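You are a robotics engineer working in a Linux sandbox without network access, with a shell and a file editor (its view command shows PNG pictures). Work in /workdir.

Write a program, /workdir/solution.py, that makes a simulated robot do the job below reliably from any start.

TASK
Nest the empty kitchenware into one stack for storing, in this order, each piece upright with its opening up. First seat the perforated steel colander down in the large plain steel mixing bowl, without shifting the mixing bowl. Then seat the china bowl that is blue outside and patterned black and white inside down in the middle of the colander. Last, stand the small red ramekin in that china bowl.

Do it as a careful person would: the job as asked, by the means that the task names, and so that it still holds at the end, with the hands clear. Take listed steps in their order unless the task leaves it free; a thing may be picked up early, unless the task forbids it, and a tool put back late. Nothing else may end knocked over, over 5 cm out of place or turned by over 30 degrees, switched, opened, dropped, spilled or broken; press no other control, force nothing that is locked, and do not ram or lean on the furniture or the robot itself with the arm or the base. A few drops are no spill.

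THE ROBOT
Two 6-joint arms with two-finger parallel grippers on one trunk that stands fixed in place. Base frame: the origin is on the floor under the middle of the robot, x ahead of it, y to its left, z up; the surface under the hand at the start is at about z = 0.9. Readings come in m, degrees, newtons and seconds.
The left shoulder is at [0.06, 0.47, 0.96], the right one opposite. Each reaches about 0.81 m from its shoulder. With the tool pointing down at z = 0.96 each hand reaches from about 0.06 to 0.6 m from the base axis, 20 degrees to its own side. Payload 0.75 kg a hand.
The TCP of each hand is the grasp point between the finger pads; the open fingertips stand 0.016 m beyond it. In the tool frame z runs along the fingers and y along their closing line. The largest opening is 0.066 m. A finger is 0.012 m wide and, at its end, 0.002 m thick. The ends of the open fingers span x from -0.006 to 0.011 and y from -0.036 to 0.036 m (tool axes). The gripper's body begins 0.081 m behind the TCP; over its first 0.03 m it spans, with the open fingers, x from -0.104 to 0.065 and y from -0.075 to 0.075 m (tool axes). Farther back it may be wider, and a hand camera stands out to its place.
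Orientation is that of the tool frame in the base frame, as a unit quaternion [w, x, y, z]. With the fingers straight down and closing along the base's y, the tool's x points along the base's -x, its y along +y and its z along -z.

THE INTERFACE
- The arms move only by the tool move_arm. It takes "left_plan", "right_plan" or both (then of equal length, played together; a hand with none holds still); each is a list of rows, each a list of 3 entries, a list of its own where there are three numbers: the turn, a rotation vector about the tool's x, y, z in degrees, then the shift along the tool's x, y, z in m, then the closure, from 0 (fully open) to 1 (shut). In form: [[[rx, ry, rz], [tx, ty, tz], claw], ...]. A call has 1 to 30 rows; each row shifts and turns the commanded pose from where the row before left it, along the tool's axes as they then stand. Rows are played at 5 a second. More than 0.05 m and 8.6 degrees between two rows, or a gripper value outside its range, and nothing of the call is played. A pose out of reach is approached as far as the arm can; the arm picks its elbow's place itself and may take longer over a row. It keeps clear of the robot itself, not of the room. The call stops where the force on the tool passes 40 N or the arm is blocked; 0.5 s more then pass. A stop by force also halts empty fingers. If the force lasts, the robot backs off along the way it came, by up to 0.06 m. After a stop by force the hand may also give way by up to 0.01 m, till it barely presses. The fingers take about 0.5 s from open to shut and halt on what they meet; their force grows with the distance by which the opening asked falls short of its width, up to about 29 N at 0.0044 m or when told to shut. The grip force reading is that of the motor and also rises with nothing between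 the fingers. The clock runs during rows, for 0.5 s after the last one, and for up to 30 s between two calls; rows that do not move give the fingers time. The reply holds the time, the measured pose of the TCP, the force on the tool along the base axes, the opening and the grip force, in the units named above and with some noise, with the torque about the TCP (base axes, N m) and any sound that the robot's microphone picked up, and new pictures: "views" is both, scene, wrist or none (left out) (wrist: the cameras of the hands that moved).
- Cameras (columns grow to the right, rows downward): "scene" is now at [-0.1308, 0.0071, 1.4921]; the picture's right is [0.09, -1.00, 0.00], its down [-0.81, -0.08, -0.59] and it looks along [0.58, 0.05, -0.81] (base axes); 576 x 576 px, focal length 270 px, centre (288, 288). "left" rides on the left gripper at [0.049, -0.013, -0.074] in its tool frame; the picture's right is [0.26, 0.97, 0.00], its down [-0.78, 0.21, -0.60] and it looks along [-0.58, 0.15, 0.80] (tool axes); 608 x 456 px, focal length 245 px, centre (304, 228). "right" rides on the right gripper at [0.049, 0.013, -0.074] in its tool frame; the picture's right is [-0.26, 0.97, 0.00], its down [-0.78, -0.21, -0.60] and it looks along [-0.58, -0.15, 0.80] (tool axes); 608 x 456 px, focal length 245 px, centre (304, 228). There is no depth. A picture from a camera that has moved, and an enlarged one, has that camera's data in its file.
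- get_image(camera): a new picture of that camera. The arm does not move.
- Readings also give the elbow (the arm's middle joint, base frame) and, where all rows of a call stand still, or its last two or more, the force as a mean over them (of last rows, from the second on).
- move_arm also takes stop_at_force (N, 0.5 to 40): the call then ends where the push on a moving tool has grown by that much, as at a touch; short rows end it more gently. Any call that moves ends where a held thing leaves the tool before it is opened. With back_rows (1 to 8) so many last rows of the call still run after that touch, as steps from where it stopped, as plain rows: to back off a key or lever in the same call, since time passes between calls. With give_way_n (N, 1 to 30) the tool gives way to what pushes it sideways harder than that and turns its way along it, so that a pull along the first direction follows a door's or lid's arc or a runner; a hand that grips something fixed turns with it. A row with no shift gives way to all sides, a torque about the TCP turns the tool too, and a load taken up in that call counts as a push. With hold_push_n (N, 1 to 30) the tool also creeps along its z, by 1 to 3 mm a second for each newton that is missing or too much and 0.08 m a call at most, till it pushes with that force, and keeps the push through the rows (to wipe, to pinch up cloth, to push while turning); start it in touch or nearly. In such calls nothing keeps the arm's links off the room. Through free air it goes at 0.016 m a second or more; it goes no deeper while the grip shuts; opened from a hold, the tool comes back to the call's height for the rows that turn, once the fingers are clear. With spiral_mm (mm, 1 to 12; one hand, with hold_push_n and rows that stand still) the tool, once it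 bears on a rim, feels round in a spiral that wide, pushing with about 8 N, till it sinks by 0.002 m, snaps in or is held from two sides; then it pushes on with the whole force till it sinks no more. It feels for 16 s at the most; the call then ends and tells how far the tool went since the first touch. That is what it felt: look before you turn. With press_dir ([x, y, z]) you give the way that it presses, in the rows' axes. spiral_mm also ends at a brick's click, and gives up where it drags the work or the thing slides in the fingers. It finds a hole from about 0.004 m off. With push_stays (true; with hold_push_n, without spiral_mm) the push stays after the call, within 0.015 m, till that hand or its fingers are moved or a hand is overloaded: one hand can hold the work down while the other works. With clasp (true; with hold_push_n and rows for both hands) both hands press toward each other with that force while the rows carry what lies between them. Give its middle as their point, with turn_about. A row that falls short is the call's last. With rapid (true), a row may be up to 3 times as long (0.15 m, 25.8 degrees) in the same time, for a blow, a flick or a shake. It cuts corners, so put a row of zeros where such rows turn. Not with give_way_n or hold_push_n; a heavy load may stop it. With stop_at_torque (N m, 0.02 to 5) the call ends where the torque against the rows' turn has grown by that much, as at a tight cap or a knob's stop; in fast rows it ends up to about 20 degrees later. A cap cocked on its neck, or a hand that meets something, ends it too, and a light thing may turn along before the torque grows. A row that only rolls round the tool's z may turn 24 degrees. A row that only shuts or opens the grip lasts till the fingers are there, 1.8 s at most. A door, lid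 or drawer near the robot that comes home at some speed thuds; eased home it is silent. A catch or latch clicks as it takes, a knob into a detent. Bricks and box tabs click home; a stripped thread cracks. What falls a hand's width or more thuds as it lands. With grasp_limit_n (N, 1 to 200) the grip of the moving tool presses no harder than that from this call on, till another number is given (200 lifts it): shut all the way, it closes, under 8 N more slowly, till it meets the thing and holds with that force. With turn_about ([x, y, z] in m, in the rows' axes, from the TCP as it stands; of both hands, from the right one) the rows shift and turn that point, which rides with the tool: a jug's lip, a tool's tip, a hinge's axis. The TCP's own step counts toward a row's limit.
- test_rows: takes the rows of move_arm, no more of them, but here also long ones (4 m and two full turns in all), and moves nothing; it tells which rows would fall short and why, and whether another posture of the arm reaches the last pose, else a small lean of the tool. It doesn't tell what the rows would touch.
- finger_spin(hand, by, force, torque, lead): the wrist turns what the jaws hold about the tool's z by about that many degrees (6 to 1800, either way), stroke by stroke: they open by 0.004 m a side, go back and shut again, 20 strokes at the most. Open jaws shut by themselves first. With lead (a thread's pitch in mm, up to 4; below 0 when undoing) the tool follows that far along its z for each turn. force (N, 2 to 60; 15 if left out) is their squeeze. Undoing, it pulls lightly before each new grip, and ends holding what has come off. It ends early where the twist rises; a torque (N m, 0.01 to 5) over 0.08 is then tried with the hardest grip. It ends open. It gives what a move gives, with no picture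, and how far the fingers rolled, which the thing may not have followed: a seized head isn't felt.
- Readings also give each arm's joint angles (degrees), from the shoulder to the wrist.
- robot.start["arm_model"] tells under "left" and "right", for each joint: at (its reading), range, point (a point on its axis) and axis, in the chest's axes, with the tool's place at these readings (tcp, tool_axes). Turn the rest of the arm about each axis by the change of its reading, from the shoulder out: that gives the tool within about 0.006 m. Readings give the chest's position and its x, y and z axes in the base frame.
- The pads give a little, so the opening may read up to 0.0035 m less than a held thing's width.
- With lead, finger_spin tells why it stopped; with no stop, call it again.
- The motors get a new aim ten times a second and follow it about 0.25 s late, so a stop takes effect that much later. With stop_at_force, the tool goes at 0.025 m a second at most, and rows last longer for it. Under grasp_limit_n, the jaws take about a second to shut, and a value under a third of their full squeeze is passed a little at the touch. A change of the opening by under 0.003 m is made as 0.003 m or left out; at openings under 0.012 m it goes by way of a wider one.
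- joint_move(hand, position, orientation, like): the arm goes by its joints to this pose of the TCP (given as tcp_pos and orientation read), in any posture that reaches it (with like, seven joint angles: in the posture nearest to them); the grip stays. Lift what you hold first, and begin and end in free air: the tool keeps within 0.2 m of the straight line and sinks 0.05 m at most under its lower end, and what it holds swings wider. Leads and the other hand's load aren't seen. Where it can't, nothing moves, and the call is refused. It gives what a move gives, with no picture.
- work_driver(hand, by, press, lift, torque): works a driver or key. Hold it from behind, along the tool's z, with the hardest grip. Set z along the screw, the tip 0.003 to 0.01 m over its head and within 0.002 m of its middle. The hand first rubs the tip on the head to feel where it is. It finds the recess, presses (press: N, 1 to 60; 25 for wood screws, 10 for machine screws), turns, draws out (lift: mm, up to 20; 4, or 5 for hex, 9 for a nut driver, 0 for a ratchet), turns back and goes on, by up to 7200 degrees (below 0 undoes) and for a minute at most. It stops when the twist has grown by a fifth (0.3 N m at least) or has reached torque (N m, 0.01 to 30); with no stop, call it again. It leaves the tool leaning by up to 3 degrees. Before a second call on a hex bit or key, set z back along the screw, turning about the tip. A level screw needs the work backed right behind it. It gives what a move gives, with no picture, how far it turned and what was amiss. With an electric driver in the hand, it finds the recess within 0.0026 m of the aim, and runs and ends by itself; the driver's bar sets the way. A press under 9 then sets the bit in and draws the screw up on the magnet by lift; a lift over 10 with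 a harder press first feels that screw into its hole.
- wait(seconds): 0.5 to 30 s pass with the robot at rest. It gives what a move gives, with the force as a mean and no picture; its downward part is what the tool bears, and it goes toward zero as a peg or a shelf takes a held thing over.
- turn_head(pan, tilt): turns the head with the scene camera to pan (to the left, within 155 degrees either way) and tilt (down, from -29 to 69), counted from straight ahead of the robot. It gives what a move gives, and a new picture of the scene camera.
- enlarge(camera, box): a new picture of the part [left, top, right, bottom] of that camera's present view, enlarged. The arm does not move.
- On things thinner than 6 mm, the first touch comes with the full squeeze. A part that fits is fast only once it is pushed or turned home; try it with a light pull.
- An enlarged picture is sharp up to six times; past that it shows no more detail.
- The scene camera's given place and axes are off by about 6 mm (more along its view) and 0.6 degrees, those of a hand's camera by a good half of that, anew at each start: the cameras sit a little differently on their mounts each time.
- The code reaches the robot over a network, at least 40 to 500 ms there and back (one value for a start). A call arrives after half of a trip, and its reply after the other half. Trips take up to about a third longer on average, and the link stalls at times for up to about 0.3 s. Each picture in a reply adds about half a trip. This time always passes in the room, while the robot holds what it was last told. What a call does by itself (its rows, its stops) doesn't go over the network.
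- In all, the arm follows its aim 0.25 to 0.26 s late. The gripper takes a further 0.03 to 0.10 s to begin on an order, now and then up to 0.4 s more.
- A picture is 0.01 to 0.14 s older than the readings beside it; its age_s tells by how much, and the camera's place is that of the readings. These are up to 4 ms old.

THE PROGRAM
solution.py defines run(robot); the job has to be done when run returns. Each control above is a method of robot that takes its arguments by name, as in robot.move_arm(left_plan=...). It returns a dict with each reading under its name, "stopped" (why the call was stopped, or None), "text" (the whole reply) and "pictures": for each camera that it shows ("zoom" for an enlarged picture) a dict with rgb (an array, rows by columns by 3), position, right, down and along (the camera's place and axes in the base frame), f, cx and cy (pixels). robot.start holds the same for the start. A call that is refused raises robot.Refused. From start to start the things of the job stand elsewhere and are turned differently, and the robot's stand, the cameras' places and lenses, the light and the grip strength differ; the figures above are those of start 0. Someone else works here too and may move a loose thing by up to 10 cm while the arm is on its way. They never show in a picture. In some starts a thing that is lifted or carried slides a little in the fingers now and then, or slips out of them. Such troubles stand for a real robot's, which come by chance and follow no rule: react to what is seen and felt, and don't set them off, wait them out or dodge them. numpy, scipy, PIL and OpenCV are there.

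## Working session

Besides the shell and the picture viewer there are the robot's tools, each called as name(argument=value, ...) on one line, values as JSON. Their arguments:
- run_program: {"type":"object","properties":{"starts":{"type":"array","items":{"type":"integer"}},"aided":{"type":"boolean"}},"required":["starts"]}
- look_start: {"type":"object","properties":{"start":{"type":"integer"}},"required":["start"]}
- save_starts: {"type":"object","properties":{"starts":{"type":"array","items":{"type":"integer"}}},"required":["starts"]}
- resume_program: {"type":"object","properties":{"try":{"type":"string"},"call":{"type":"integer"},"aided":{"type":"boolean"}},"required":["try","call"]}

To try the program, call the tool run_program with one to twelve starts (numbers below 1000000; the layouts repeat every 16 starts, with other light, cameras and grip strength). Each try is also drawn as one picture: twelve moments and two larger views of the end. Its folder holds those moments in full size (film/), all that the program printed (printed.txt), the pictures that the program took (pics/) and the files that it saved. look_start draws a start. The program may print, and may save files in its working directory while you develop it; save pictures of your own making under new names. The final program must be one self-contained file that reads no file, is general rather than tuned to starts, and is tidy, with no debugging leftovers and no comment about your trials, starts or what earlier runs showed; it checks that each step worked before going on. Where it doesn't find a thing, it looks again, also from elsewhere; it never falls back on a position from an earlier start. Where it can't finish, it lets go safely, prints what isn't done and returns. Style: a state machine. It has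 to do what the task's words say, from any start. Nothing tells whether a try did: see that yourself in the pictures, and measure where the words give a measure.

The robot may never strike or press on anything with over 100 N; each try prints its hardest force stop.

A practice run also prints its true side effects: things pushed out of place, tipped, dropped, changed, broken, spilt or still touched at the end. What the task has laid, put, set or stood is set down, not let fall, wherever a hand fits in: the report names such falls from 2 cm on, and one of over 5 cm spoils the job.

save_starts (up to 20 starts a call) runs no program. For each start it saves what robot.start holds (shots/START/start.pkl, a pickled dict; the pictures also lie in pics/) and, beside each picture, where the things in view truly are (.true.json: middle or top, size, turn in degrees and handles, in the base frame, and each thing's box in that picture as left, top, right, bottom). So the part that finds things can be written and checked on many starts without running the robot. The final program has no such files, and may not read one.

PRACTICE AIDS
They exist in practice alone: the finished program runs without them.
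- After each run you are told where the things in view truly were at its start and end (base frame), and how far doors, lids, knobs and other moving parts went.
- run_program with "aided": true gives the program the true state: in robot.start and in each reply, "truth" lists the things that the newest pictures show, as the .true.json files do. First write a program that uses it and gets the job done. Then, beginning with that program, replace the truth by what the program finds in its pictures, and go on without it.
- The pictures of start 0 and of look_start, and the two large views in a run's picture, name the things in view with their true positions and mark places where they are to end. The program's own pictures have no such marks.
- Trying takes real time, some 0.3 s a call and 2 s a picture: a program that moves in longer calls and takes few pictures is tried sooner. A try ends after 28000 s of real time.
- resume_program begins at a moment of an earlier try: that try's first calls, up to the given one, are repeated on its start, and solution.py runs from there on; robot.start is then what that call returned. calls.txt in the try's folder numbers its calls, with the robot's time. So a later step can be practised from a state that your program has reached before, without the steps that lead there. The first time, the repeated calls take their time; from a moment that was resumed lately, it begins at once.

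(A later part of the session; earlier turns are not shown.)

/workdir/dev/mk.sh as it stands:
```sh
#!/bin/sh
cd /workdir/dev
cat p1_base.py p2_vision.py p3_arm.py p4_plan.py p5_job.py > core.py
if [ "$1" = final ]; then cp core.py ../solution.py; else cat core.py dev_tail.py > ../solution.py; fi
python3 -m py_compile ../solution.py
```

View /workdir/pics/a.png

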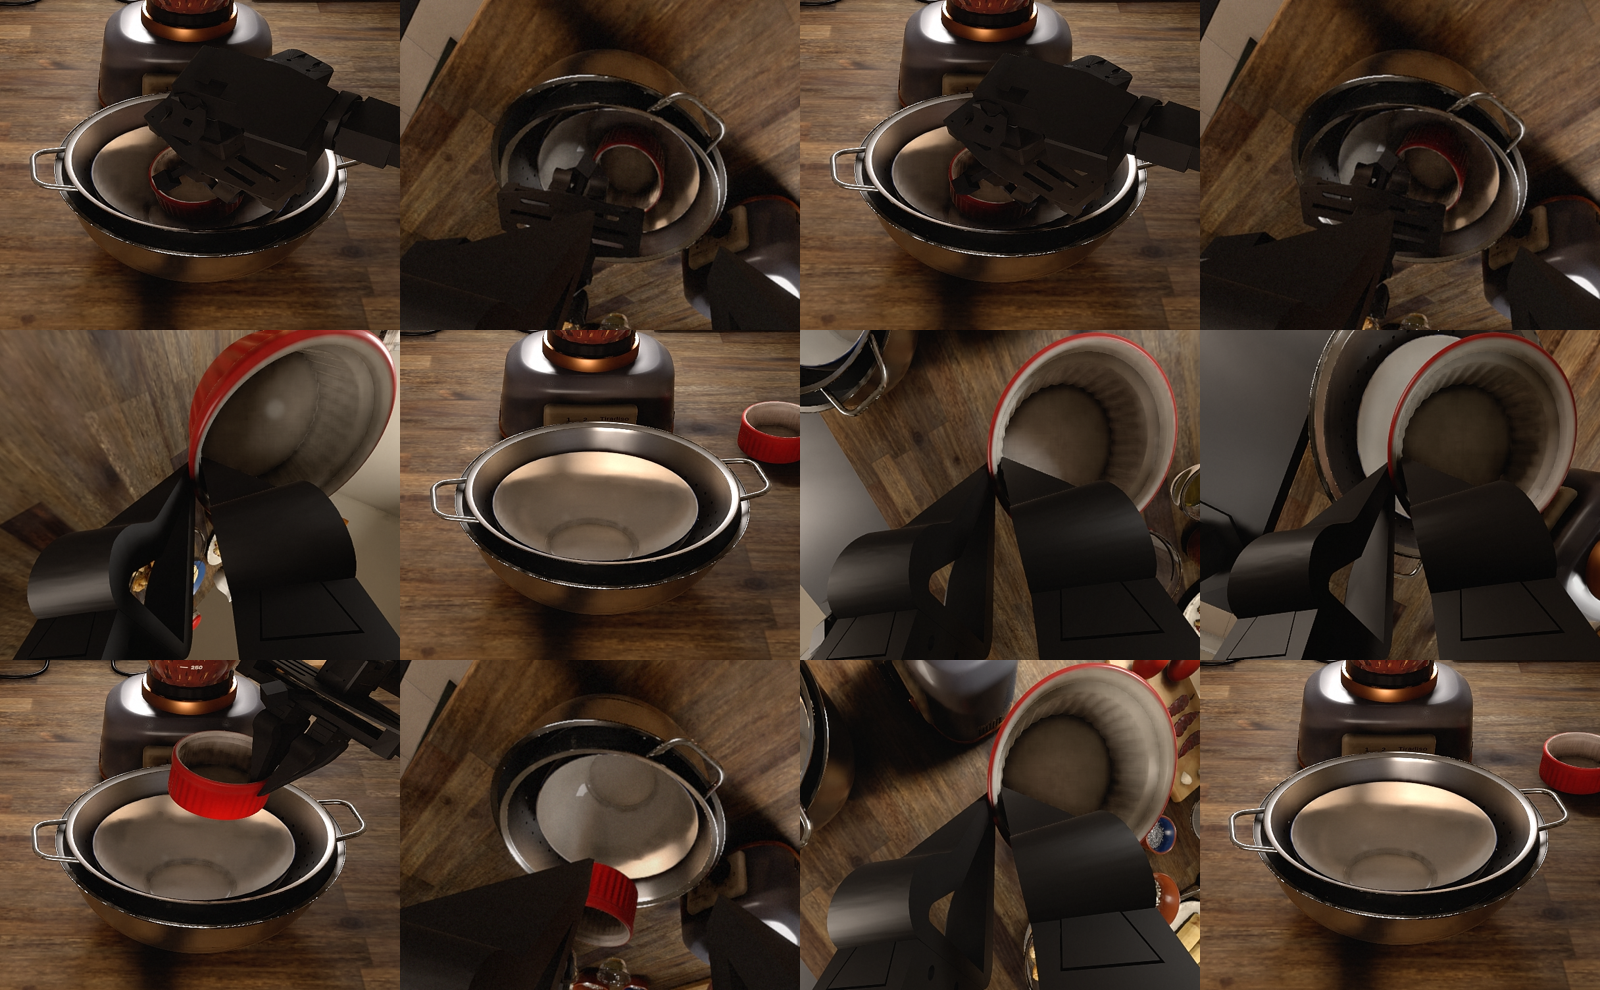

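```bash
cd /workdir/dev; cat t8.py; cat summ.py | head -40; ./mk.sh
```

```text
from tools import *
import time, types
from core import *
W={'colander':COLANDER,'steel mixing bowl':MIXING_BOWL,'serving bowl':CHINA_BOWL,'ramekin':RAMEKIN}
np.set_printoptions(precision=1)
print(len(hand_points(.014)))
for i in range(16):
    s=pickle.load(open(f'/workdir/shots/{i}/start.pkl','rb'))
    T={W[t['name']]:t for t in json.load(open(f'/workdir/shots/{i}/pics/000_scene.true.json'))['things'] if t['name'] in W}
    rob=types.SimpleNamespace(start=s); arms=[Arm(rob,h) for h in('left','right')]
    rim={w:Rim(np.array(T[w]['centre'])+[0,0,w.height/2],UP) for w in ORDER}
    stack=[Standing(MIXING_BOWL,rim[MIXING_BOWL])]; out=[]; t0=time.time()
    for k in (1,2,3):
        w=ORDER[k]; others=[Standing(o,rim[o]) for o in ORDER[k+1:]]
        ps=[p for p in (plan_pinch(a,w,rim[w],np.radians(T[w]['yaw']) if k==1 else None,stack) for a in arms) if p]
        p=min(ps,key=lambda p:p.cost); g=p.grip; arm=p.arm
        st=plan_seating(arm,w,p.body,g,g,stack); st=plan_seating(arm,w,p.body,g,g,stack,st.side)
        seat=seat_in(stack[-1],w); d=foot_of(w,rim_of(st.frame))-foot_of(w,seat)
        fr=chained(passing_over(arm,w,g,seat.centre,st.side,top_of(stack)),inverse(g))
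        arm.pose=chained(rim_frame(rim[w],p.outward),p.astride); f0=chained(rise_over(arm,w,g,stack)[-1],inverse(g))
        out.append(f"{arm.hand[0]} off {np.degrees(wrapped(bearing(p.outward)-bearing(arm.shoulder-rim[w].centre))):3.0f} lean {np.degrees(np.arcsin(-p.astride.R[0,2])):2.0f} skew {np.degrees(np.arcsin(-p.grip.R[1,2])):3.0f} side {np.degrees(wrapped(st.side-bearing(arm.shoulder-seat.centre))):3.0f} tip {np.degrees(np.arcsin(st.frame.R[2,0])):2.0f} dr {d@heading(st.side)*1000:2.0f} dz {d[2]*1000:2.0f} top {degrees_between(f0.R[:,2],UP):2.0f}/{degrees_between(fr.R[:,2],UP):2.0f}")
        stack.append(Standing(w,seat))
    print(f'{i:2d}',' | '.join(out),round(time.time()-t0,1))
    if 0:
        for a in arms: l=a.lookout(stack[1].rim.centre); print('    ',a.hand,l.p*1000,a.wrist(l)*1000,round(a.overreach(l),3),l.R[:,2],l.R[:,0])
"""summ.py RUN...: one line for each aided try"""
import sys, glob, pickle, re, numpy as np
N=['steel mixing bowl','colander','serving bowl','ramekin']
for a in sys.argv[1:]:
    for d in sorted(glob.glob(f'/workdir/runs/{int(a):03d}_start*'),key=lambda s:int(s.split('start')[1])):
        st=int(d.split('start')[1])
        try: L=pickle.load(open(d+'/log.pkl','rb'))['log']
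        except Exception as e: print(st,'no log'); continue
        T={}; hist=[]; F=0; drops=[]; rel=None; shifts=[]; m0=None
        for x in L:
            if x['cams']:
                for t in x.get('truth') or []: T[t['name']]=t
            if m0 is None and N[0] in T: m0=np.array(T[N[0]]['centre'])
            if x['call']=='move_arm':
                h='left' if 'left_plan' in x['kw'] else 'right'; F=max(F,np.linalg.norm(x[h+'_force']))
            hist.append({k:(np.array(v['centre']),v['tilt']) for k,v in T.items() if k in N})
        txt=open(d+'/dev.txt').read().split('\n'); n=0; out=[]; pend=None
        for l in txt:
            m=re.match(r'   #(\d+)',l)
            if m:
                n=int(m.group(1))
                if pend and pend[2] and 'fit' in l:
                    k=pend[0]; a_,b_=hist[pend[1]][k],hist[n][k]
                    out.append(f"{k[:3]} drop {(a_[0][2]-b_[0][2])*1000:.0f} t{a_[1]}>{b_[1]} m{np.linalg.norm((hist[n][N[0]][0]-m0)[:2])*1000:.0f}"); pend=None
            if l.startswith('== release'):
                pend=[{'col':N[1],'chi':N[2],'ram':N[3]}[l.split()[2][:3]],n,False]
            if l.startswith('== inspect') and pend: pend[2]=True
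        e=hist[-1]
        off=' '.join(f"{np.linalg.norm((e[N[k]][0]-e[N[k-1]][0])[:2])*1000:.0f}/{e[N[k]][0][2]*1000:.0f}/{e[N[k]][1]}" for k in(1,2,3))
        clock=[x['clock'] for x in L if 'clock' in x][-1]
        print(f"{st}({st%16}) t={clock:.0f} F={F:.0f} | {' | '.join(out)} || {off}")
        for l in txt:
            if l and l[0] not in ' =' and l!='All pieces are nested.': print('      ',l[:200])
```

run_program(starts=[1000,1001], aided=true)

```text
start 1000: the program ran to its end; ended at 475 s after 294 calls; force stops 3, the hardest at 40 N; side effects: ramekin is still touched; picture: runs/018_start1000/film.png
truly, at the start (base frame, m): colander middle [0.41, 0.23, 0.962], turned -90.0 degrees; steel mixing bowl middle [0.4, -0.05, 0.962], turned -90.0 degrees; serving bowl middle [0.39, -0.369, 0.937], turned 27.0 degrees; ramekin middle [0.644, -0.27, 0.923], turned 148.0 degrees; hot plate knob middle [0.57, 0.437, 0.942], turned to -90.0 degrees (shut -90.0, open 90.0); tea towel middle [0.365, 0.761, 0.903], its own corners [[0.265, 0.634, 0.901], [0.271, 0.634, 0.903], [0.27, 0.642, 0.904], [0.267, 0.645, 0.907]], 26% lying open; blender pulse button middle [0.603, -0.08, 0.949], slid to -0.0 (shut 0.0, open 0.003); blender lid middle [0.695, -0.049, 1.248], turned 89.0 degrees; clear filler cap middle [0.695, -0.048, 1.245], turned 89.0 degrees; left table drawer middle [0.449, 0.54, 0.765], slid to 0.0 (shut 0.0, open 0.34); blender jar middle [0.695, -0.061, 1.138], turned 89.0 degrees; blender speed dial middle [0.599, -0.034, 0.948], turned to -60.0 degrees (shut -60.0, open 60.0); saucepan middle [0.664, 0.548, 1.032], turned 142.0 degrees
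truly, at the end (base frame, m): colander middle [0.422, -0.084, 0.974], turned -92.0 degrees; steel mixing bowl middle [0.421, -0.084, 0.962], turned -101.0 degrees; serving bowl middle [0.425, -0.09, 0.971], turned -32.0 degrees; ramekin middle [0.675, -0.313, 1.093], turned 71.0 degrees; blender jar middle [0.695, -0.061, 1.138], turned 89.0 degrees; blender pulse button middle [0.603, -0.08, 0.949], slid to -0.0 (shut 0.0, open 0.003); pork rind middle [0.652, -0.498, 0.963], turned 115.0 degrees; pork rind middle [0.604, -0.491, 0.945], turned -147.0 degrees; blender base middle [0.693, -0.049, 0.971], turned -90.0 degrees; pork rind middle [0.638, -0.504, 0.944], turned 141.0 degrees; pork rind middle [0.654, -0.496, 0.926], turned 129.0 degrees; blender lid middle [0.695, -0.049, 1.248], turned 89.0 degrees; clear filler cap middle [0.695, -0.048, 1.245], turned 89.0 degrees; pork rind middle [0.675, -0.524, 0.946], turned 94.0 degrees; pork rind middle [0.604, -0.514, 0.933], turned -166.0 degrees; blender speed dial middle [0.599, -0.034, 0.948], turned to -60.0 degrees (shut -60.0, open 60.0)
truly, parts that move: hot plate knob turns from -90 (shut) to 90 (open) degrees: -90 at the start, -90 to -90 on the way, -90 at the end; blender pulse button slides from 0 (shut) to 3 (open) mm: -0 at the start, -0 to -0 on the way, -0 at the end; left table drawer slides from 0 (shut) to 340 (open) mm: 0 at the start, 0 to 0 on the way, 0 at the end; blender speed dial turns from -60 (shut) to 60 (open) degrees: -60 at the start, -60 to -60 on the way, -60 at the end; middle table drawer slides from 0 (shut) to 340 (open) mm: 0 at the start, 0 to 0 on the way, 0 at the end; right table drawer slides from 0 (shut) to 340 (open) mm: 0 at the start, 0 to 0 on the way, 0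 at the end
d in row 4 (right hand): the force on the tool passed its limit at 40 N (the readings are from after the stop); the commanded pose is now the measured one
ramekin: it does not show over the stack
ramekin: it does not show over the stack
ramekin: a move ended early: stopped in row 5 (right hand): the force on the tool passed its limit at 40 N (the readings are from after the stop); the commanded pose is now the measured one
ramekin: a move ended early: stopped in row 4 (right hand): the force on the tool passed its limit at 40 N (the readings are from after the stop); the commanded pose is now the measured one
ramekin: a move ended early: out of reach
ramekin: a move ended early: out of reach
ramekin: a move ended early: out of reach
ramekin: a move ended early: out of reach
ramekin: a move ended early: out of reach
ramekin: a move ended early: out of reach
Not done: nesting the ramekin.

start 1001: the program ran to its end; ended at 198 s after 123 calls; force stops 0; side effects: none; picture: runs/018_start1001/film.png
truly, at the start (base frame, m): colander middle [0.41, 0.28, 0.962], turned -90.0 degrees; steel mixing bowl middle [0.4, 0.0, 0.962], turned -90.0 degrees; serving bowl middle [0.331, -0.352, 0.937], turned -52.0 degrees; ramekin middle [0.652, -0.199, 0.923], turned 77.0 degrees; hot plate knob middle [0.57, 0.487, 0.942], turned to -90.0 degrees (shut -90.0, open 90.0); tea towel middle [0.365, 0.811, 0.903], its own corners [[0.265, 0.684, 0.901], [0.271, 0.684, 0.903], [0.27, 0.692, 0.904], [0.267, 0.695, 0.907]], 26% lying open; left table drawer middle [0.449, 0.59, 0.765], slid to 0.0 (shut 0.0, open 0.34); saucepan middle [0.664, 0.598, 1.032], turned 142.0 degrees
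truly, at the end (base frame, m): colander middle [0.399, 0.001, 0.974], turned -84.0 degrees; steel mixing bowl middle [0.398, 0.001, 0.962], turned -91.0 degrees; serving bowl middle [0.402, 0.0, 0.971], turned -79.0 degrees; ramekin middle [0.402, 0.001, 0.962], turned 93.0 degrees; pork rind middle [0.581, -0.476, 0.957], turned -104.0 degrees; hot plate knob middle [0.57, 0.487, 0.942], turned to -90.0 degrees (shut -90.0, open 90.0); pork rind middle [0.581, -0.485, 0.939], turned -68.0 degrees; pork rind middle [0.587, -0.517, 0.931], turned -36.0 degrees; pork rind middle [0.6, -0.529, 0.95], turned -49.0 degrees; pork rind middle [0.621, -0.493, 0.958], turned 22.0 degrees; pork rind middle [0.613, -0.508, 0.941], turned -25.0 degrees; pork rind middle [0.619, -0.48, 0.941], turned 174.0 degrees; large glass bowl middle [0.615, -0.475, 0.938], turned -90.0 degrees; pork rind middle [0.634, -0.528, 0.949], turned -23.0 degrees; pork rind middle [0.638, -0.454, 0.944], turned 141.0 degrees; pork rind middle [0.652, -0.448, 0.963], turned 115.0 degrees
truly, parts that move: hot plate knob turns from -90 (shut) to 90 (open) degrees: -90 at the start, -90 to -90 on the way, -90 at the end; left table drawer slides from 0 (shut) to 340 (open) mm: 0 at the start, 0 to 0 on the way, 0 at the end; blender speed dial turns from -60 (shut) to 60 (open) degrees: -60 at the start, -60 to -60 on the way, -60 at the end; blender pulse button slides from 0 (shut) to 3 (open) mm: -0 at the start, -0 to -0 on the way, -0 at the end; middle table drawer slides from 0 (shut) to 340 (open) mm: 0 at the start, 0 to 0 on the way, 0 at the end; right table drawer slides from 0 (shut) to 340 (open) mm: 0 at the start, 0 to 0 on the way, 0 at the end
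china bowl: it is not where it was
All pieces are nested.
```

```bash
cd /workdir/runs; grep -n '^==' 018_start1000/dev.txt | head -80 | tr '\n' ';'; echo; awk '/== locate ramekin/{f=1} f' 018_start1000/dev.txt | head -95 | cut -c1-230
```

```text
1:== survey mixing bowl t=0.0;6:== locate colander t=3.8;11:== sight_stack colander t=6.7;16:== approach colander t=13.2;18:== close_in colander t=16.4;22:== grasp colander t=20.7;24:== lift colander t=22.6;27:== carry colander t=26.3;31:== lower colander t=30.7;51:== release colander t=42.8;58:== inspect colander t=55.9;63:== locate china bowl t=59.7;67:== sight_stack china bowl t=60.9;72:== approach china bowl t=67.7;74:== close_in china bowl t=70.8;78:== grasp china bowl t=74.9;81:== recover china bowl t=76.7;87:== locate china bowl t=88.0;93:== sight_stack china bowl t=90.8;98:== approach china bowl t=97.6;100:== close_in china bowl t=100.8;104:== grasp china bowl t=104.8;106:== lift china bowl t=106.7;109:== carry china bowl t=110.3;113:== lower china bowl t=114.9;129:== release china bowl t=124.6;134:== inspect china bowl t=134.6;138:== locate ramekin t=138.6;142:== sight_stack ramekin t=139.7;147:== approach ramekin t=147.0;149:== close_in ramekin t=152.4;153:== grasp ramekin t=156.4;155:== lift ramekin t=158.3;158:== carry ramekin t=162.8;162:== lower ramekin t=166.8;191:== recover ramekin t=186.4;192:== put_back ramekin t=186.4;203:== locate ramekin t=213.4;209:== sight_stack ramekin t=216.2;214:== approach ramekin t=223.5;216:== close_in ramekin t=229.5;220:== grasp ramekin t=233.8;222:== lift ramekin t=235.8;225:== carry ramekin t=240.1;229:== lower ramekin t=244.1;233:== recover ramekin t=244.1;234:== put_back ramekin t=244.1;245:== locate ramekin t=271.1;251:== sight_stack ramekin t=273.9;256:== approach ramekin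 t=281.2;258:== close_in ramekin t=287.2;262:== grasp ramekin t=291.5;264:== lift ramekin t=293.7;267:== carry ramekin t=298.0;271:== lower ramekin t=302.0;275:== recover ramekin t=302.0;276:== put_back ramekin t=302.0;287:== locate ramekin t=329.3;293:== sight_stack ramekin t=332.1;298:== approach ramekin t=339.4;300:== close_in ramekin t=344.6;304:== grasp ramekin t=348.6;306:== lift ramekin t=350.5;309:== carry ramekin t=355.0;313:== lower ramekin t=359.2;344:== recover ramekin t=380.3;345:== put_back ramekin t=380.3;356:== locate ramekin t=406.6;362:== sight_stack ramekin t=409.5;367:== approach ramekin t=416.8;369:== close_in ramekin t=422.8;373:== grasp ramekin t=426.8;375:== lift ramekin t=428.7;378:== carry ramekin t=433.0;382:== lower ramekin t=436.8;418:== recover ramekin t=460.1;419:== put_back ramekin t=460.1;423:== recover ramekin t=466.4;424:== put_back ramekin t=466.4;428:== recover ramekin t=468.9;
== locate ramekin t=138.6
   #98 fit ram s s=0.95 move=[-5.2  1.6  0.8] axis=[0.1 0.8] err=[ -4.2 -13.7   0.8] true=[ 644. -270.  923.] tilt 0
      colour_match 1.00
      plan_pinch right -162 [r 43 d 18 [10. -0.]] gap 0.046 cost 5.9
== sight_stack ramekin t=139.7
   #100 fit col s s=0.72 move=[-0.5 -0.1  1. ] axis=[4.2 0.4] err=[ -3.1 -11.2   1.3] true=[401. -51. 974.] tilt 3
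   #101 l t=147.0 p=[ 247.7  173.8 1286.7] lag=[-3.1  0.2 -1.7] F=24 gap=33.8 over=-24 
   #102 fit col l s=0.77 move=[  2.9 -30.8 -24.9] axis=[10.1  1.8] err=[ -6.6 -43.6 -23.7] true=[401. -51. 974.] tilt 3
   #103 fit col l s=0.56 move=[ 1.  -1.8  1.9] axis=[10.2  0.8] err=[ -5.7 -44.3 -21.8] true=[401. -51. 974.] tilt 3
== approach ramekin t=147.0
   #104 r t=152.4 p=[ 588.4 -300.9 1005.6] lag=[-0.9 -0.6 -0.3] F=24 gap=46.2 over=-14 
== close_in ramekin t=152.4
   #105 fit ram r s=0.80 move=[ 6.7 13.  -1.3] axis=[-1.8  3.5] err=[ 4.4 -2.2 -1.2] true=[ 644. -270.  923.] tilt 0
   #106 r t=155.0 p=[ 605.9 -281.6  953.5] lag=[0.  1.9 3.2] F=9 gap=46.2 over=-17 
   #107 r t=156.4 p=[ 605.8 -283.2  940.1] lag=[-0.7  2.9  1.1] F=11 gap=46.2 over=-20 
== grasp ramekin t=156.4
   #108 r t=158.3 p=[ 605.4 -283.5  939.6] lag=[-1.1  2.6  0.6] F=11 gap=5.6 over=-20 
== lift ramekin t=158.3
   #109 r t=162.8 p=[ 498.4 -319.8 1112.4] lag=[  5.2   3.3 -16.7] F=24 gap=5.6 over=-18 
   #110 fit ram r s=0.87 move=[-0.9  4.1  7.5] axis=[-1.5 -2.4] err=[2.5 1.5 2.1] true=[ 536. -303. 1097.] tilt 4
== carry ramekin t=162.8
      plan_seating side 0 tip 2 foot [0.  0.  1.8] now [ 137.  -237.2  135.5] grip [r 44 d 24 [ 2. -1.]] read [r 44 d 25 [ 2. -1.]]
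   #111 r t=166.8 p=[ 374.5  -94.7 1109.1] lag=[  1.5   3.2 -13.1] F=25 gap=5.6 over=-18 
   #112 fit ram r s=0.93 move=[-2.7  2.3  7.3] axis=[-5.8 -5.7] err=[2.3 5.2 3.4] true=[ 402.  -66. 1097.] tilt 7
== lower ramekin t=166.8
   #113 fit ram sl s=0.47 FAIL move=[-10.2 -16.7   2.1] axis=[-11.3 -11.3] err=[-5.9 -9.4  7.4] true=[ 402.  -66. 1097.] tilt 7
   #113 fit ram sl s=0.51 move=[ -5.3 -32.   29.2] axis=[ 14.1 -16.7] err=[-11.1 -22.5  35.4] true=[ 402.  -66. 1097.] tilt 7
   #113 fit col sl s=0.65 move=[-0.3  0.1  0.6] axis=[3.7 0.7] err=[ -2.8 -11.5   0.9] true=[401. -51. 974.] tilt 3
      plan_seating side 0 tip 2 foot [0.  0.  1.8] now [-16.8 -18.5 169.3] grip [r 43 d 24 [ 2. -1.]] read [r 17 d 61 [  6. -23.]]
   #115 r t=170.8 p=[ 387.6  -78.6 1028.7] lag=[-2.1  0.9  1.2] F=7 gap=5.6 over=-31 
   #116 fit ram sl s=0.45 FAIL move=[10.4  7.4  4.1] axis=[ 3.3 -1.1] err=[-12.    0.3  46.5] true=[ 420.  -58. 1010.] tilt 19
   #116 fit ram sl s=0.43 FAIL move=[ 19.8  12.3 -26.4] axis=[-24.3   8.6] err=[ 8.4  1.3 18.4] true=[ 420.  -58. 1010.] tilt 19
   #116 fit col sl s=0.71 move=[-0.4  0.2  0.6] axis=[3.7 0.7] err=[ -3.  -11.4   0.9] true=[401. -51. 974.] tilt 3
      plan_seating side 0 tip 2 foot [0.  0.  1.8] now [-3.6 -2.4 87.5] grip [r 43 d 24 [ 2. -1.]] read [r 17 d 61 [  6. -23.]]
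   #118 r t=174.1 p=[391.7 -76.1 990.9] lag=[-1.6  1.  12.8] F=14 gap=5.6 over=-43 
   #119 fit ram sl s=0.52 move=[  4.9  20.9 -13.1] axis=[-4.8  4.6] err=[-14.4  13.6  28.5] true=[424. -57. 973.] tilt 15
   #119 fit col sl s=0.68 move=[ 0.1  0.2 -0.1] axis=[3.4 0.4] err=[ -2.1 -11.2   0.2] true=[401. -51. 974.] tilt 3
      plan_seating side 0 tip 2 foot [0.  0.  1.8] now [ 0.5  0.1 49.6] grip [r 43 d 24 [ 2. -1.]] read [r 17 d 61 [  6. -23.]]
   #121 r t=177.1 p=[393.7 -74.4 984.3] lag=[ 0.9  2.8 34.1] F=29 gap=6.4 over=-50 
   #122 fit ram sl s=0.53 move=[ 5.8 16.9 -7.1] axis=[-7.5  1.7] err=[-13.2   8.7  29.3] true=[426. -54. 972.] tilt 14
   #122 fit col sl s=0.56 move=[-2.4 -0.4 -0. ] axis=[ 2.5 -0.2] err=[ -2.6 -10.9   0.1] true=[400. -51. 974.] tilt 1
      plan_seating side -0 tip 5 foot [0.  0.  2.1] now [16.1 17.7 36.3] grip [r 60 d 14 [-0.  6.]] read [r 36 d 54 [  2. -17.]]
   #124 r t=181.0 p=[382.3 -83.5 980.4] lag=[ 5.9  9.7 45.8] F=29 gap=7.6 over=-46 
   #125 fit ram sl s=0.51 move=[-5.3 -3.4 -1.4] axis=[-2.6  1.8] err=[-11.    2.8  23.5] true=[412. -62. 970.] tilt 10
   #125 fit col sl s=0.58 move=[-0.4 -0.3 -0.3] axis=[ 2.3 -0.2] err=[ -2.7 -11.2  -0.2] true=[400. -51. 974.] tilt 1
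      plan_seating side -0 tip 2 foot [0.  0.  1.8] now [ 2.3  3.7 28.6] grip [r 54 d 12 [-2.  9.]] read [r 31 d 51 [  1. -14.]]
   #127 r t=183.9 p=[379.7 -87.6 978.3] lag=[ 5.4  9.  48. ] F=29 gap=7.6 over=-44 
   #128 fit ram sl s=0.41 FAIL move=[-2.7  3.2  3.9] axis=[1.2 1.5] err=[-11.9   5.1  26.3] true=[409. -66. 968.] tilt 8
   #128 fit ram sl s=0.51 move=[-35.1  39.   50.1] axis=[-0.  12.3] err=[-43.8  36.6  73. ] true=[409. -66. 968.] tilt 8
   #128 fit col sl s=0.58 move=[-0.9 -4.5 -0.1] axis=[ 2.3 -0.6] err=[ -3.3 -11.1   0.1] true=[400. -55. 974.] tilt 1
      plan_seating side 0 tip 2 foot [0.  0.  1.8] now [ 0.5  3.8 25.5] grip [r 54 d 12 [-2.  9.]] read [r 31 d 51 [  1. -14.]]
   #130 r t=186.4 p=[379.5 -86.7 979.6] lag=[ 5.7 13.7 50.7] F=2 gap=6.6 over=-46 stopped in row 4 (right hand): the force on the tool passed its limit at 40 N (the readings are from after the stop); the commanded pose is now the 
ramekin: a move ended early: stopped in row 4 (right hand): the force on the tool passed its limit at 40 N (the readings are from after the stop); the commanded pose is now the measured one
== recover ramekin t=186.4
== put_back ramekin t=186.4
   #131 r t=189.3 p=[ 383.6  -83.7 1082.7] lag=[  1.9   0.4 -20.2] F=8 gap=5.6 over=-16 
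   #132 r t=193.4 p=[ 627.4 -277.9 1096.2] lag=[-1.9 -2.8 -4.4] F=20 gap=5.6 over=-17 
   #133 fit ram r s=0.73 move=[-5.4  2.5  8.3] axis=[-33.8  -3.8] err=[-1.3  6.1  9. ] true=[ 671. -276. 1102.] tilt 32
   #134 r t=197.0 p=[ 605.8 -282.4  958.3] lag=[-2.  -1.5 -3.7] F=34 gap=5.6 over=-1 
   #135 r t=199.5 p=[ 606.9 -282.7  937. ] lag=[-1.  -0.4  0.7] F=27 gap=5.6 over=-8 
   #136 r t=201.4 p=[ 606.6 -282.8  933.8] lag=[-1.3 -0.5 -2.5] F=4 gap=17.6 over=-8 
   #137 r t=203.7 p=[ 600.8 -279.6  965.2] lag=[  0.3  -2.8 -16.1] F=25 gap=17.6 over=-1 
   #138 r t=206.5 p=[ 598.6 -281.9 1125.3] lag=[  5.6  -2.4 -17.6] F=29 gap=17.6 over=-15 
   #139 r t=210.4 p=[ 302.7 -472.2 1157.6] lag=[ 2.7 -2.  -2.4] F=14 gap=17.6 over=-43 
   #140 l t=213.4 p=[ 296.4  469.4 1164.6] lag=[-3.6 -0.4  4.6] F=6 gap=33.8 over=-43 
== locate ramekin t=213.4
   #142 fit ram s s=0.31 FAIL move=[-16.3  -1.7 -19.5] axis=[ 2.5 -1.9] err=[-265.5  204.9   20.6] true=[ 647. -274.  923.] tilt 0
   #142 fit ram s s=0.34 FAIL move=[-40.3  46.1  43.6] axis=[ -6.9 -21.5] err=[-285.8  260.6   85.5] true=[ 647. -274.  923.] tilt 0
   #144 fit ram s s=0.98 move=[3.  2.9 1. ] axis=[0.1 0.4] err=[ -4.  -13.2   1. ] true=[ 647. -274.  923.] tilt 0
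      colour_match 1.00
      plan_pinch right 172 [r 43 d 18 [ 4. 18.]] gap 0.046 cost 6.2
== sight_stack ramekin t=216.2
   #146 fit col s s=0.68 move=[ 0.3 -0.4  1.4] axis=[ 2.2 -0.4] err=[ -2.9 -11.7   1.6] true=[400. -55. 974.] tilt 1
   #147 l t=223.5 p=[ 246.5  170.8 1287.1] lag=[-3.3  1.2 -1.3] F=24 gap=33.8 over=-23 
   #148 fit col l s=0.71 move=[  4.8 -37.4 -27.9] axis=[ 8.5 -0.3] err=[ -5.  -49.1 -27.1] true=[400. -55. 974.] tilt 1
   #149 fit col l s=0.50 move=[-1.1  5.6  4.4] axis=[ 8.5 -0.4] err=[ -6.1 -43.4 -22.7] true=[400. -55. 974.] tilt 1
== approach ramekin t=223.5
   #150 r t=229.5 p=[ 594.1 -306.5 1003.1] lag=[-1.1 -3.7 -0.3] F=26 gap=45.6 over=-14 
== close_in ramekin t=229.5
   #151 fit ram r s=0.73 move=[ 3.8 11.8 -3.9] axis=[-0.8  2.7] err=[ 1.4 -2.9 -3.9] true=[ 647. -274.  923.] tilt 0
   #152 r t=232.1 p=[ 605.8 -274.2  951.9] lag=[-0.  -3.5  4.9] F=9 gap=45.6 over=-18 
   #153 r t=233.8 p=[ 604.6 -272.5  933.4] lag=[-1.1 -3.5 -0.6] F=28 gap=45.6 over=-20 
== grasp ramekin t=233.8
   #154 r t=235.8 p=[ 604.9 -272.2  933.7] lag=[-0.8 -3.2 -0.3] F=16 gap=5.4 over=-20 
== lift ramekin t=235.8
   #155 r t=240.1 p=[ 525.7 -302.6 1103.6] lag=[  5.2  -1.7 -22.6] F=11 gap=5.2 over=-16 
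   #156 fit ram r s=0.86 move=[0.  1.9 9.6] axis=[ 0.6 -0.6] err=[ 1.  1. -0.] true=[ 567. -305. 1091.] tilt 5
== carry ramekin t=240.1
      plan_seating side 0 tip 3 foot [0.  0.  1.6] now [ 168.7 -235.2  130.2] grip [r 42 d 26 [ 4. 17.]] read [r 42 d 30 [ 4. 17.]]
   #157 r t=244.1 p=[ 377.6 -101.8 1102.1] lag=[  6.3  -0.4 -15.3] F=29 gap=5.2 over=-17 
   #158 fit ram r s=0.76 move=[-2.6  3.9  8.1] axis=[-5.4  2.6] err=[ 1.6  6.8 -3.4] true=[ 405.  -75. 1094.] tilt 5
== lower ramekin t=244.1
   #159 fit ram sl s=0.44 FAIL move=[-16.7   7.7  33.3] axis=[-3.6 -2.7] err=[-16.2  16.8  33.8] true=[ 405.  -75. 1094.] tilt 5
   #159 fit ram sl s=0.43 FAIL move=[-16.6   7.3  32.9] axis=[-4.2 -3.5] err=[-15.9  16.7  33.4] true=[ 405.  -75. 1094.] tilt 5
ramekin: it does not show over the stack
```

View /workdir/runs/018_start1000/film.png

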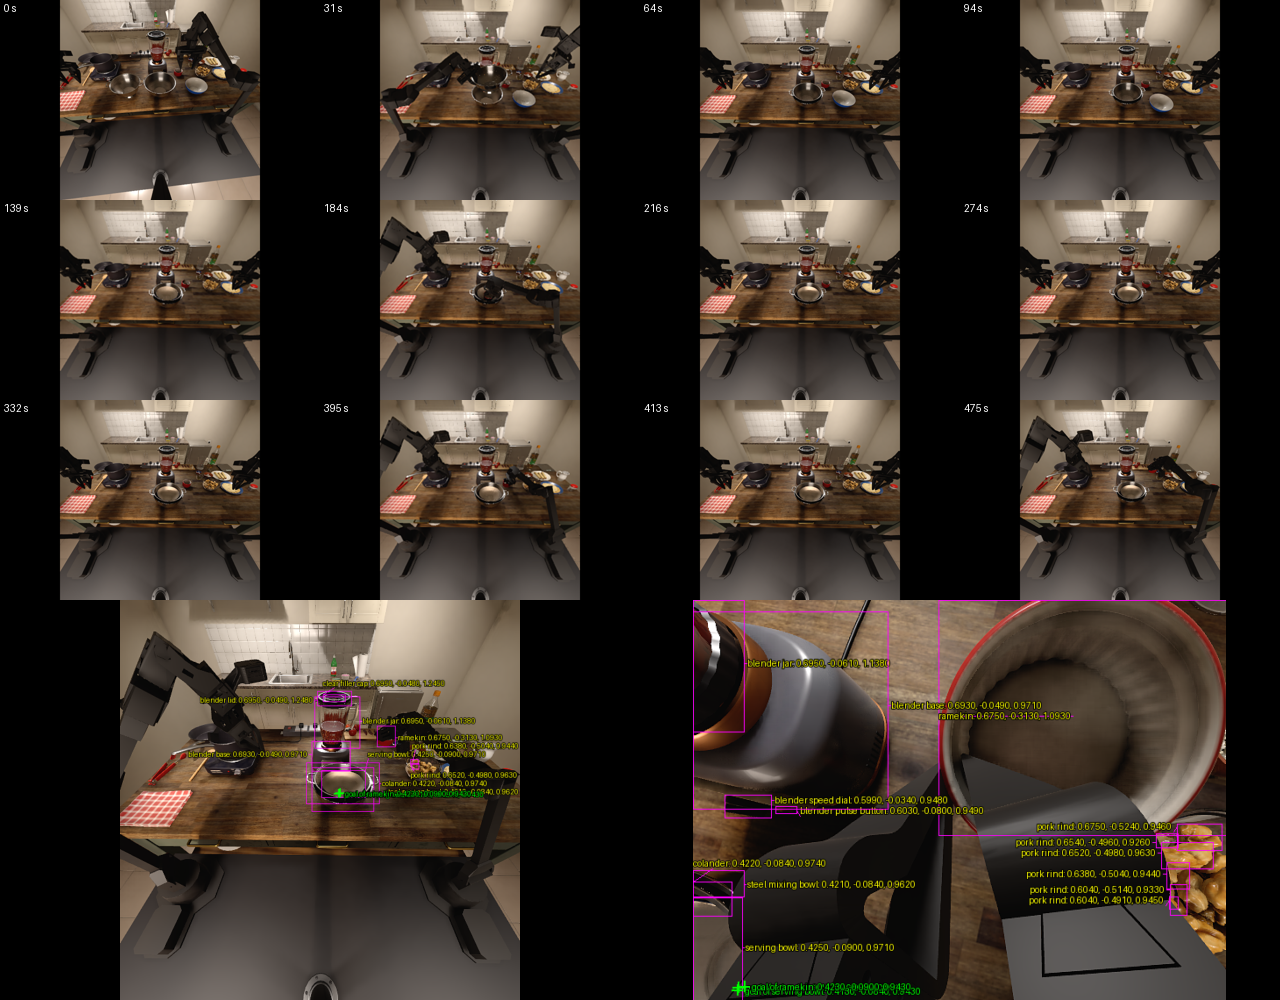

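```bash
cd /workdir/dev; cat fv.py; awk '/== lower ramekin t=436/{f=1} f' ../runs/018_start1000/dev.txt | cut -c1-200 | tail -52
```

```text
"""fv.py RUN_START cols scale n1 n2 ...: overlays of the fits made at these calls"""
from tools import *
import glob, core
from core import *
WN={w.name:w for w in ORDER}
def rundir(r):
    a,b=r.split('_'); return f'/workdir/runs/{int(a):03d}_start{b}'
def getlog(r): return pickle.load(open(rundir(r)+'/log.pkl','rb'))
def picfile(r,log,n):
    d=log['log'][n]; cam=list(d['cams'])[0]
    k=sum(len(x['cams']) for x in log['log'][1:n])
    files=sorted(f for f in glob.glob(rundir(r)+'/pics/*.png') if '/000_' not in f)
    assert files[k].endswith(cam+'.png'),(files[k],cam)
    return files[k],cam
def view_of(r,log,f,k=0):
    d=f['views'][k]
    fn,cam=picfile(r,log,d['n'])
    pic=dict(log['log'][d['n']]['cams'][cam]); pic['rgb']=np.asarray(Image.open(fn).convert('RGB'))
    v=View(pic); v.axes=d['axes']; v.eye=d['eye']
    v.free=np.unpackbits(d['free'])[:v.free.size].reshape(v.free.shape).astype(np.float32)
    return v
def views_of(r,log,f): return [view_of(r,log,f,k) for k in range(len(f['views']))]
def over(v,w,rim,s=1,col=(0,255,0),im=None):
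    if im is None:
        im=(255*(v.rgb/255)**.6).astype(np.uint8).copy()
        e=cv2.morphologyEx(v.free,cv2.MORPH_GRADIENT,np.ones((2,2)))>0; im[e]=(255,0,255)
        im=cv2.resize(im,None,fx=s,fy=s,interpolation=cv2.INTER_CUBIC)
    o=Outline.of_rims(v,w,rim.centre[None],rim.axis[None],120)
    draw(im,o.pixels[0][o.seen[0]]+.5,col,s); return im
if __name__=='__main__':
    ims=[]; s=float(sys.argv[2])
    for a in sys.argv[3:]:
        r,ns=a.split(':'); log=getlog(r)
        for n in ns.split(','):
            fs=[f for f in log['fits'] if f['n']==int(n)]
            for k in range(len(fs[0]['views'])):
                v=view_of(r,log,fs[0],k); im=None
                for f,col in zip(fs,[(0,255,0),(255,255,0),(0,255,255),(255,0,0)]*3): im=over(v,WN[f['ware']],Rim(*f['rim']),s,col,im)
                ims.append(im)
    mont(ims,'/workdir/pics/a.png',int(sys.argv[1]))
   #274 fit ram sl s=0.55 move=[ 32.9 -20.1   1.5] axis=[-20.5  10.5] err=[11.2 -7.7 21.5] true=[429. -94. 976.] tilt 14
   #274 fit col sl s=0.63 move=[ 5.5 -4.3  0.7] axis=[ 4.9 -0.8] err=[ -1.1 -11.8   0.1] true=[403. -74. 975.] tilt 5
      plan_seating side 11 tip 5 foot [0.  0.  2.5] now [-9.1  8.1 28.5] grip [r 43 d 20 [ 5. 21.]] read [r 24 d 45 [18.  3.]]
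   #276 r t=451.2 p=[ 388.7 -101.4  985.8] lag=[-11.1  10.9  21.4] F=20 gap=6.4 over=-91 
   #277 fit ram sl s=0.34 FAIL move=[ 6.9 -4.5  6.1] axis=[ 0.1 -5. ] err=[-22.9  13.5  23.5] true=[432. -95. 974.] tilt 15
   #277 fit ram sl s=0.55 move=[ 31.1 -18.3   3.9] axis=[-21.3  10.3] err=[ 9.9 -6.4 23.3] true=[432. -95. 974.] tilt 15
   #277 fit col sl s=0.56 move=[ 4.3 -3.   2.1] axis=[ 6.2 -1.2] err=[ -1.3 -12.3  -0.4] true=[406. -76. 977.] tilt 6
      plan_seating side 11 tip 5 foot [0.  0.  2.5] now [-10.4   9.8  25.8] grip [r 43 d 20 [ 5. 21.]] read [r 24 d 45 [18.  3.]]
   #279 r t=454.5 p=[ 396.2 -106.3  982.4] lag=[-14.   15.3  32.1] F=28 gap=7.4 over=-91 
   #280 fit ram sl s=0.34 FAIL move=[  0.9 -21.5  -3.6] axis=[0.3 1.4] err=[-29.5  -8.   10.4] true=[440. -98. 974.] tilt 18
   #280 fit ram sl s=0.51 move=[ 32.2 -24.1  -4.9] axis=[-12.1   5.4] err=[  6.8 -12.3   9.8] true=[440. -98. 974.] tilt 18
   #280 fit col sl s=0.56 move=[ 4.4 -2.   0.1] axis=[ 4.3 -0. ] err=[ -1.8 -11.6   0.4] true=[413. -80. 974.] tilt 4
      plan_seating side 12 tip 5 foot [0.  0.  2.5] now [-7.3  6.9 22.5] grip [r 43 d 20 [ 5. 21.]] read [r 24 d 45 [18.  3.]]
   #282 r t=457.6 p=[ 400.  -107.8  982. ] lag=[-17.5  20.1  43.9] F=38 gap=7.4 over=-90 
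   #283 fit ram sl s=0.33 FAIL move=[  6.7 -21.8  -2.5] axis=[0.6 6.5] err=[-23.   -9.8  11.2] true=[ 443. -100.  974.] tilt 19
   #283 fit ram sl s=0.51 move=[ 30.5 -23.4  -2.4] axis=[-11.2   6.4] err=[  5.6 -11.3  11.7] true=[ 443. -100.  974.] tilt 19
   #283 fit col sl s=0.55 move=[ 3.6 -1.9  0.2] axis=[ 4.3 -0.1] err=[ -1.1 -11.4   0.5] true=[416. -82. 974.] tilt 3
      plan_seating side 12 tip 5 foot [0.  0.  2.5] now [-7.1  7.2 22. ] grip [r 43 d 20 [ 5. 21.]] read [r 24 d 45 [18.  3.]]
   #285 r t=460.1 p=[ 403.1 -106.8  983.1] lag=[-21.5  27.8  48.1] F=20 gap=6.6 over=-86 stopped in row 4 (right hand): the force on the tool passed its limit at 40 N (the readings are from after the 
ramekin: a move ended early: stopped in row 4 (right hand): the force on the tool passed its limit at 40 N (the readings are from after the stop); the commanded pose is now the measured one
== recover ramekin t=460.1
== put_back ramekin t=460.1
   #286 r t=462.9 p=[ 400.  -107.2 1096.4] lag=[-3.3 -0.7 -6.7] F=21 gap=6.0 over=-35 
   #287 r t=466.4 p=[ 613.7 -261.6 1103.5] lag=[-23.5  20.   -4.4] F=28 gap=6.0 over=-18 
ramekin: a move ended early: out of reach
== recover ramekin t=466.4
== put_back ramekin t=466.4
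   #288 r t=467.8 p=[ 618.8 -260.9 1104.3] lag=[ 4.3  0.1 -3.4] F=15 gap=6.0 over=-18 
   #289 r t=468.9 p=[ 625.1 -266.  1106.7] lag=[-12.6  15.4  -2.1] F=14 gap=6.0 over=-17 
ramekin: a move ended early: out of reach
== recover ramekin t=468.9
== put_back ramekin t=468.9
   #290 r t=470.4 p=[ 630.  -266.6 1102.6] lag=[ 3.8 -1.4 -5.9] F=8 gap=6.0 over=-15 
   #291 r t=471.5 p=[ 636.2 -269.9 1098.7] lag=[ -2.   11.3 -10.5] F=13 gap=6.0 over=-15 
ramekin: a move ended early: out of reach
== recover ramekin t=471.5
== put_back ramekin t=471.5
   #292 r t=472.6 p=[ 640.1 -269.2 1092.7] lag=[  1.6  -0.5 -18.9] F=30 gap=6.0 over=-18 
ramekin: a move ended early: out of reach
== recover ramekin t=472.6
== put_back ramekin t=472.6
   #293 r t=473.7 p=[ 642.  -270.1 1098.4] lag=[ -1.6  -2.6 -26.8] F=30 gap=6.0 over=-15 
ramekin: a move ended early: out of reach
== recover ramekin t=473.7
== put_back ramekin t=473.7
   #294 r t=474.8 p=[ 642.5 -271.5 1103.8] lag=[ -4.1  -3.6 -31.7] F=30 gap=6.0 over=-16 
ramekin: a move ended early: out of reach
Not done: nesting the ramekin.
 END mixing bowl [0.415, -0.082, 0.963] tilt 0 [0.9, 1.025]
 END colander [0.416, -0.082, 0.974] tilt 3 [0.905, 1.044]
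 END china bowl [0.419, -0.087, 0.971] tilt 3 [0.926, 1.016]
 END ramekin [0.443, -0.1, 0.974] tilt 19 [0.935, 1.014]
```

```bash
cd /workdir/dev; python3 fv.py 3 0.9 18_1000:103,113,159,119 2>&1 | tail -3
```

```text
(no output)
```

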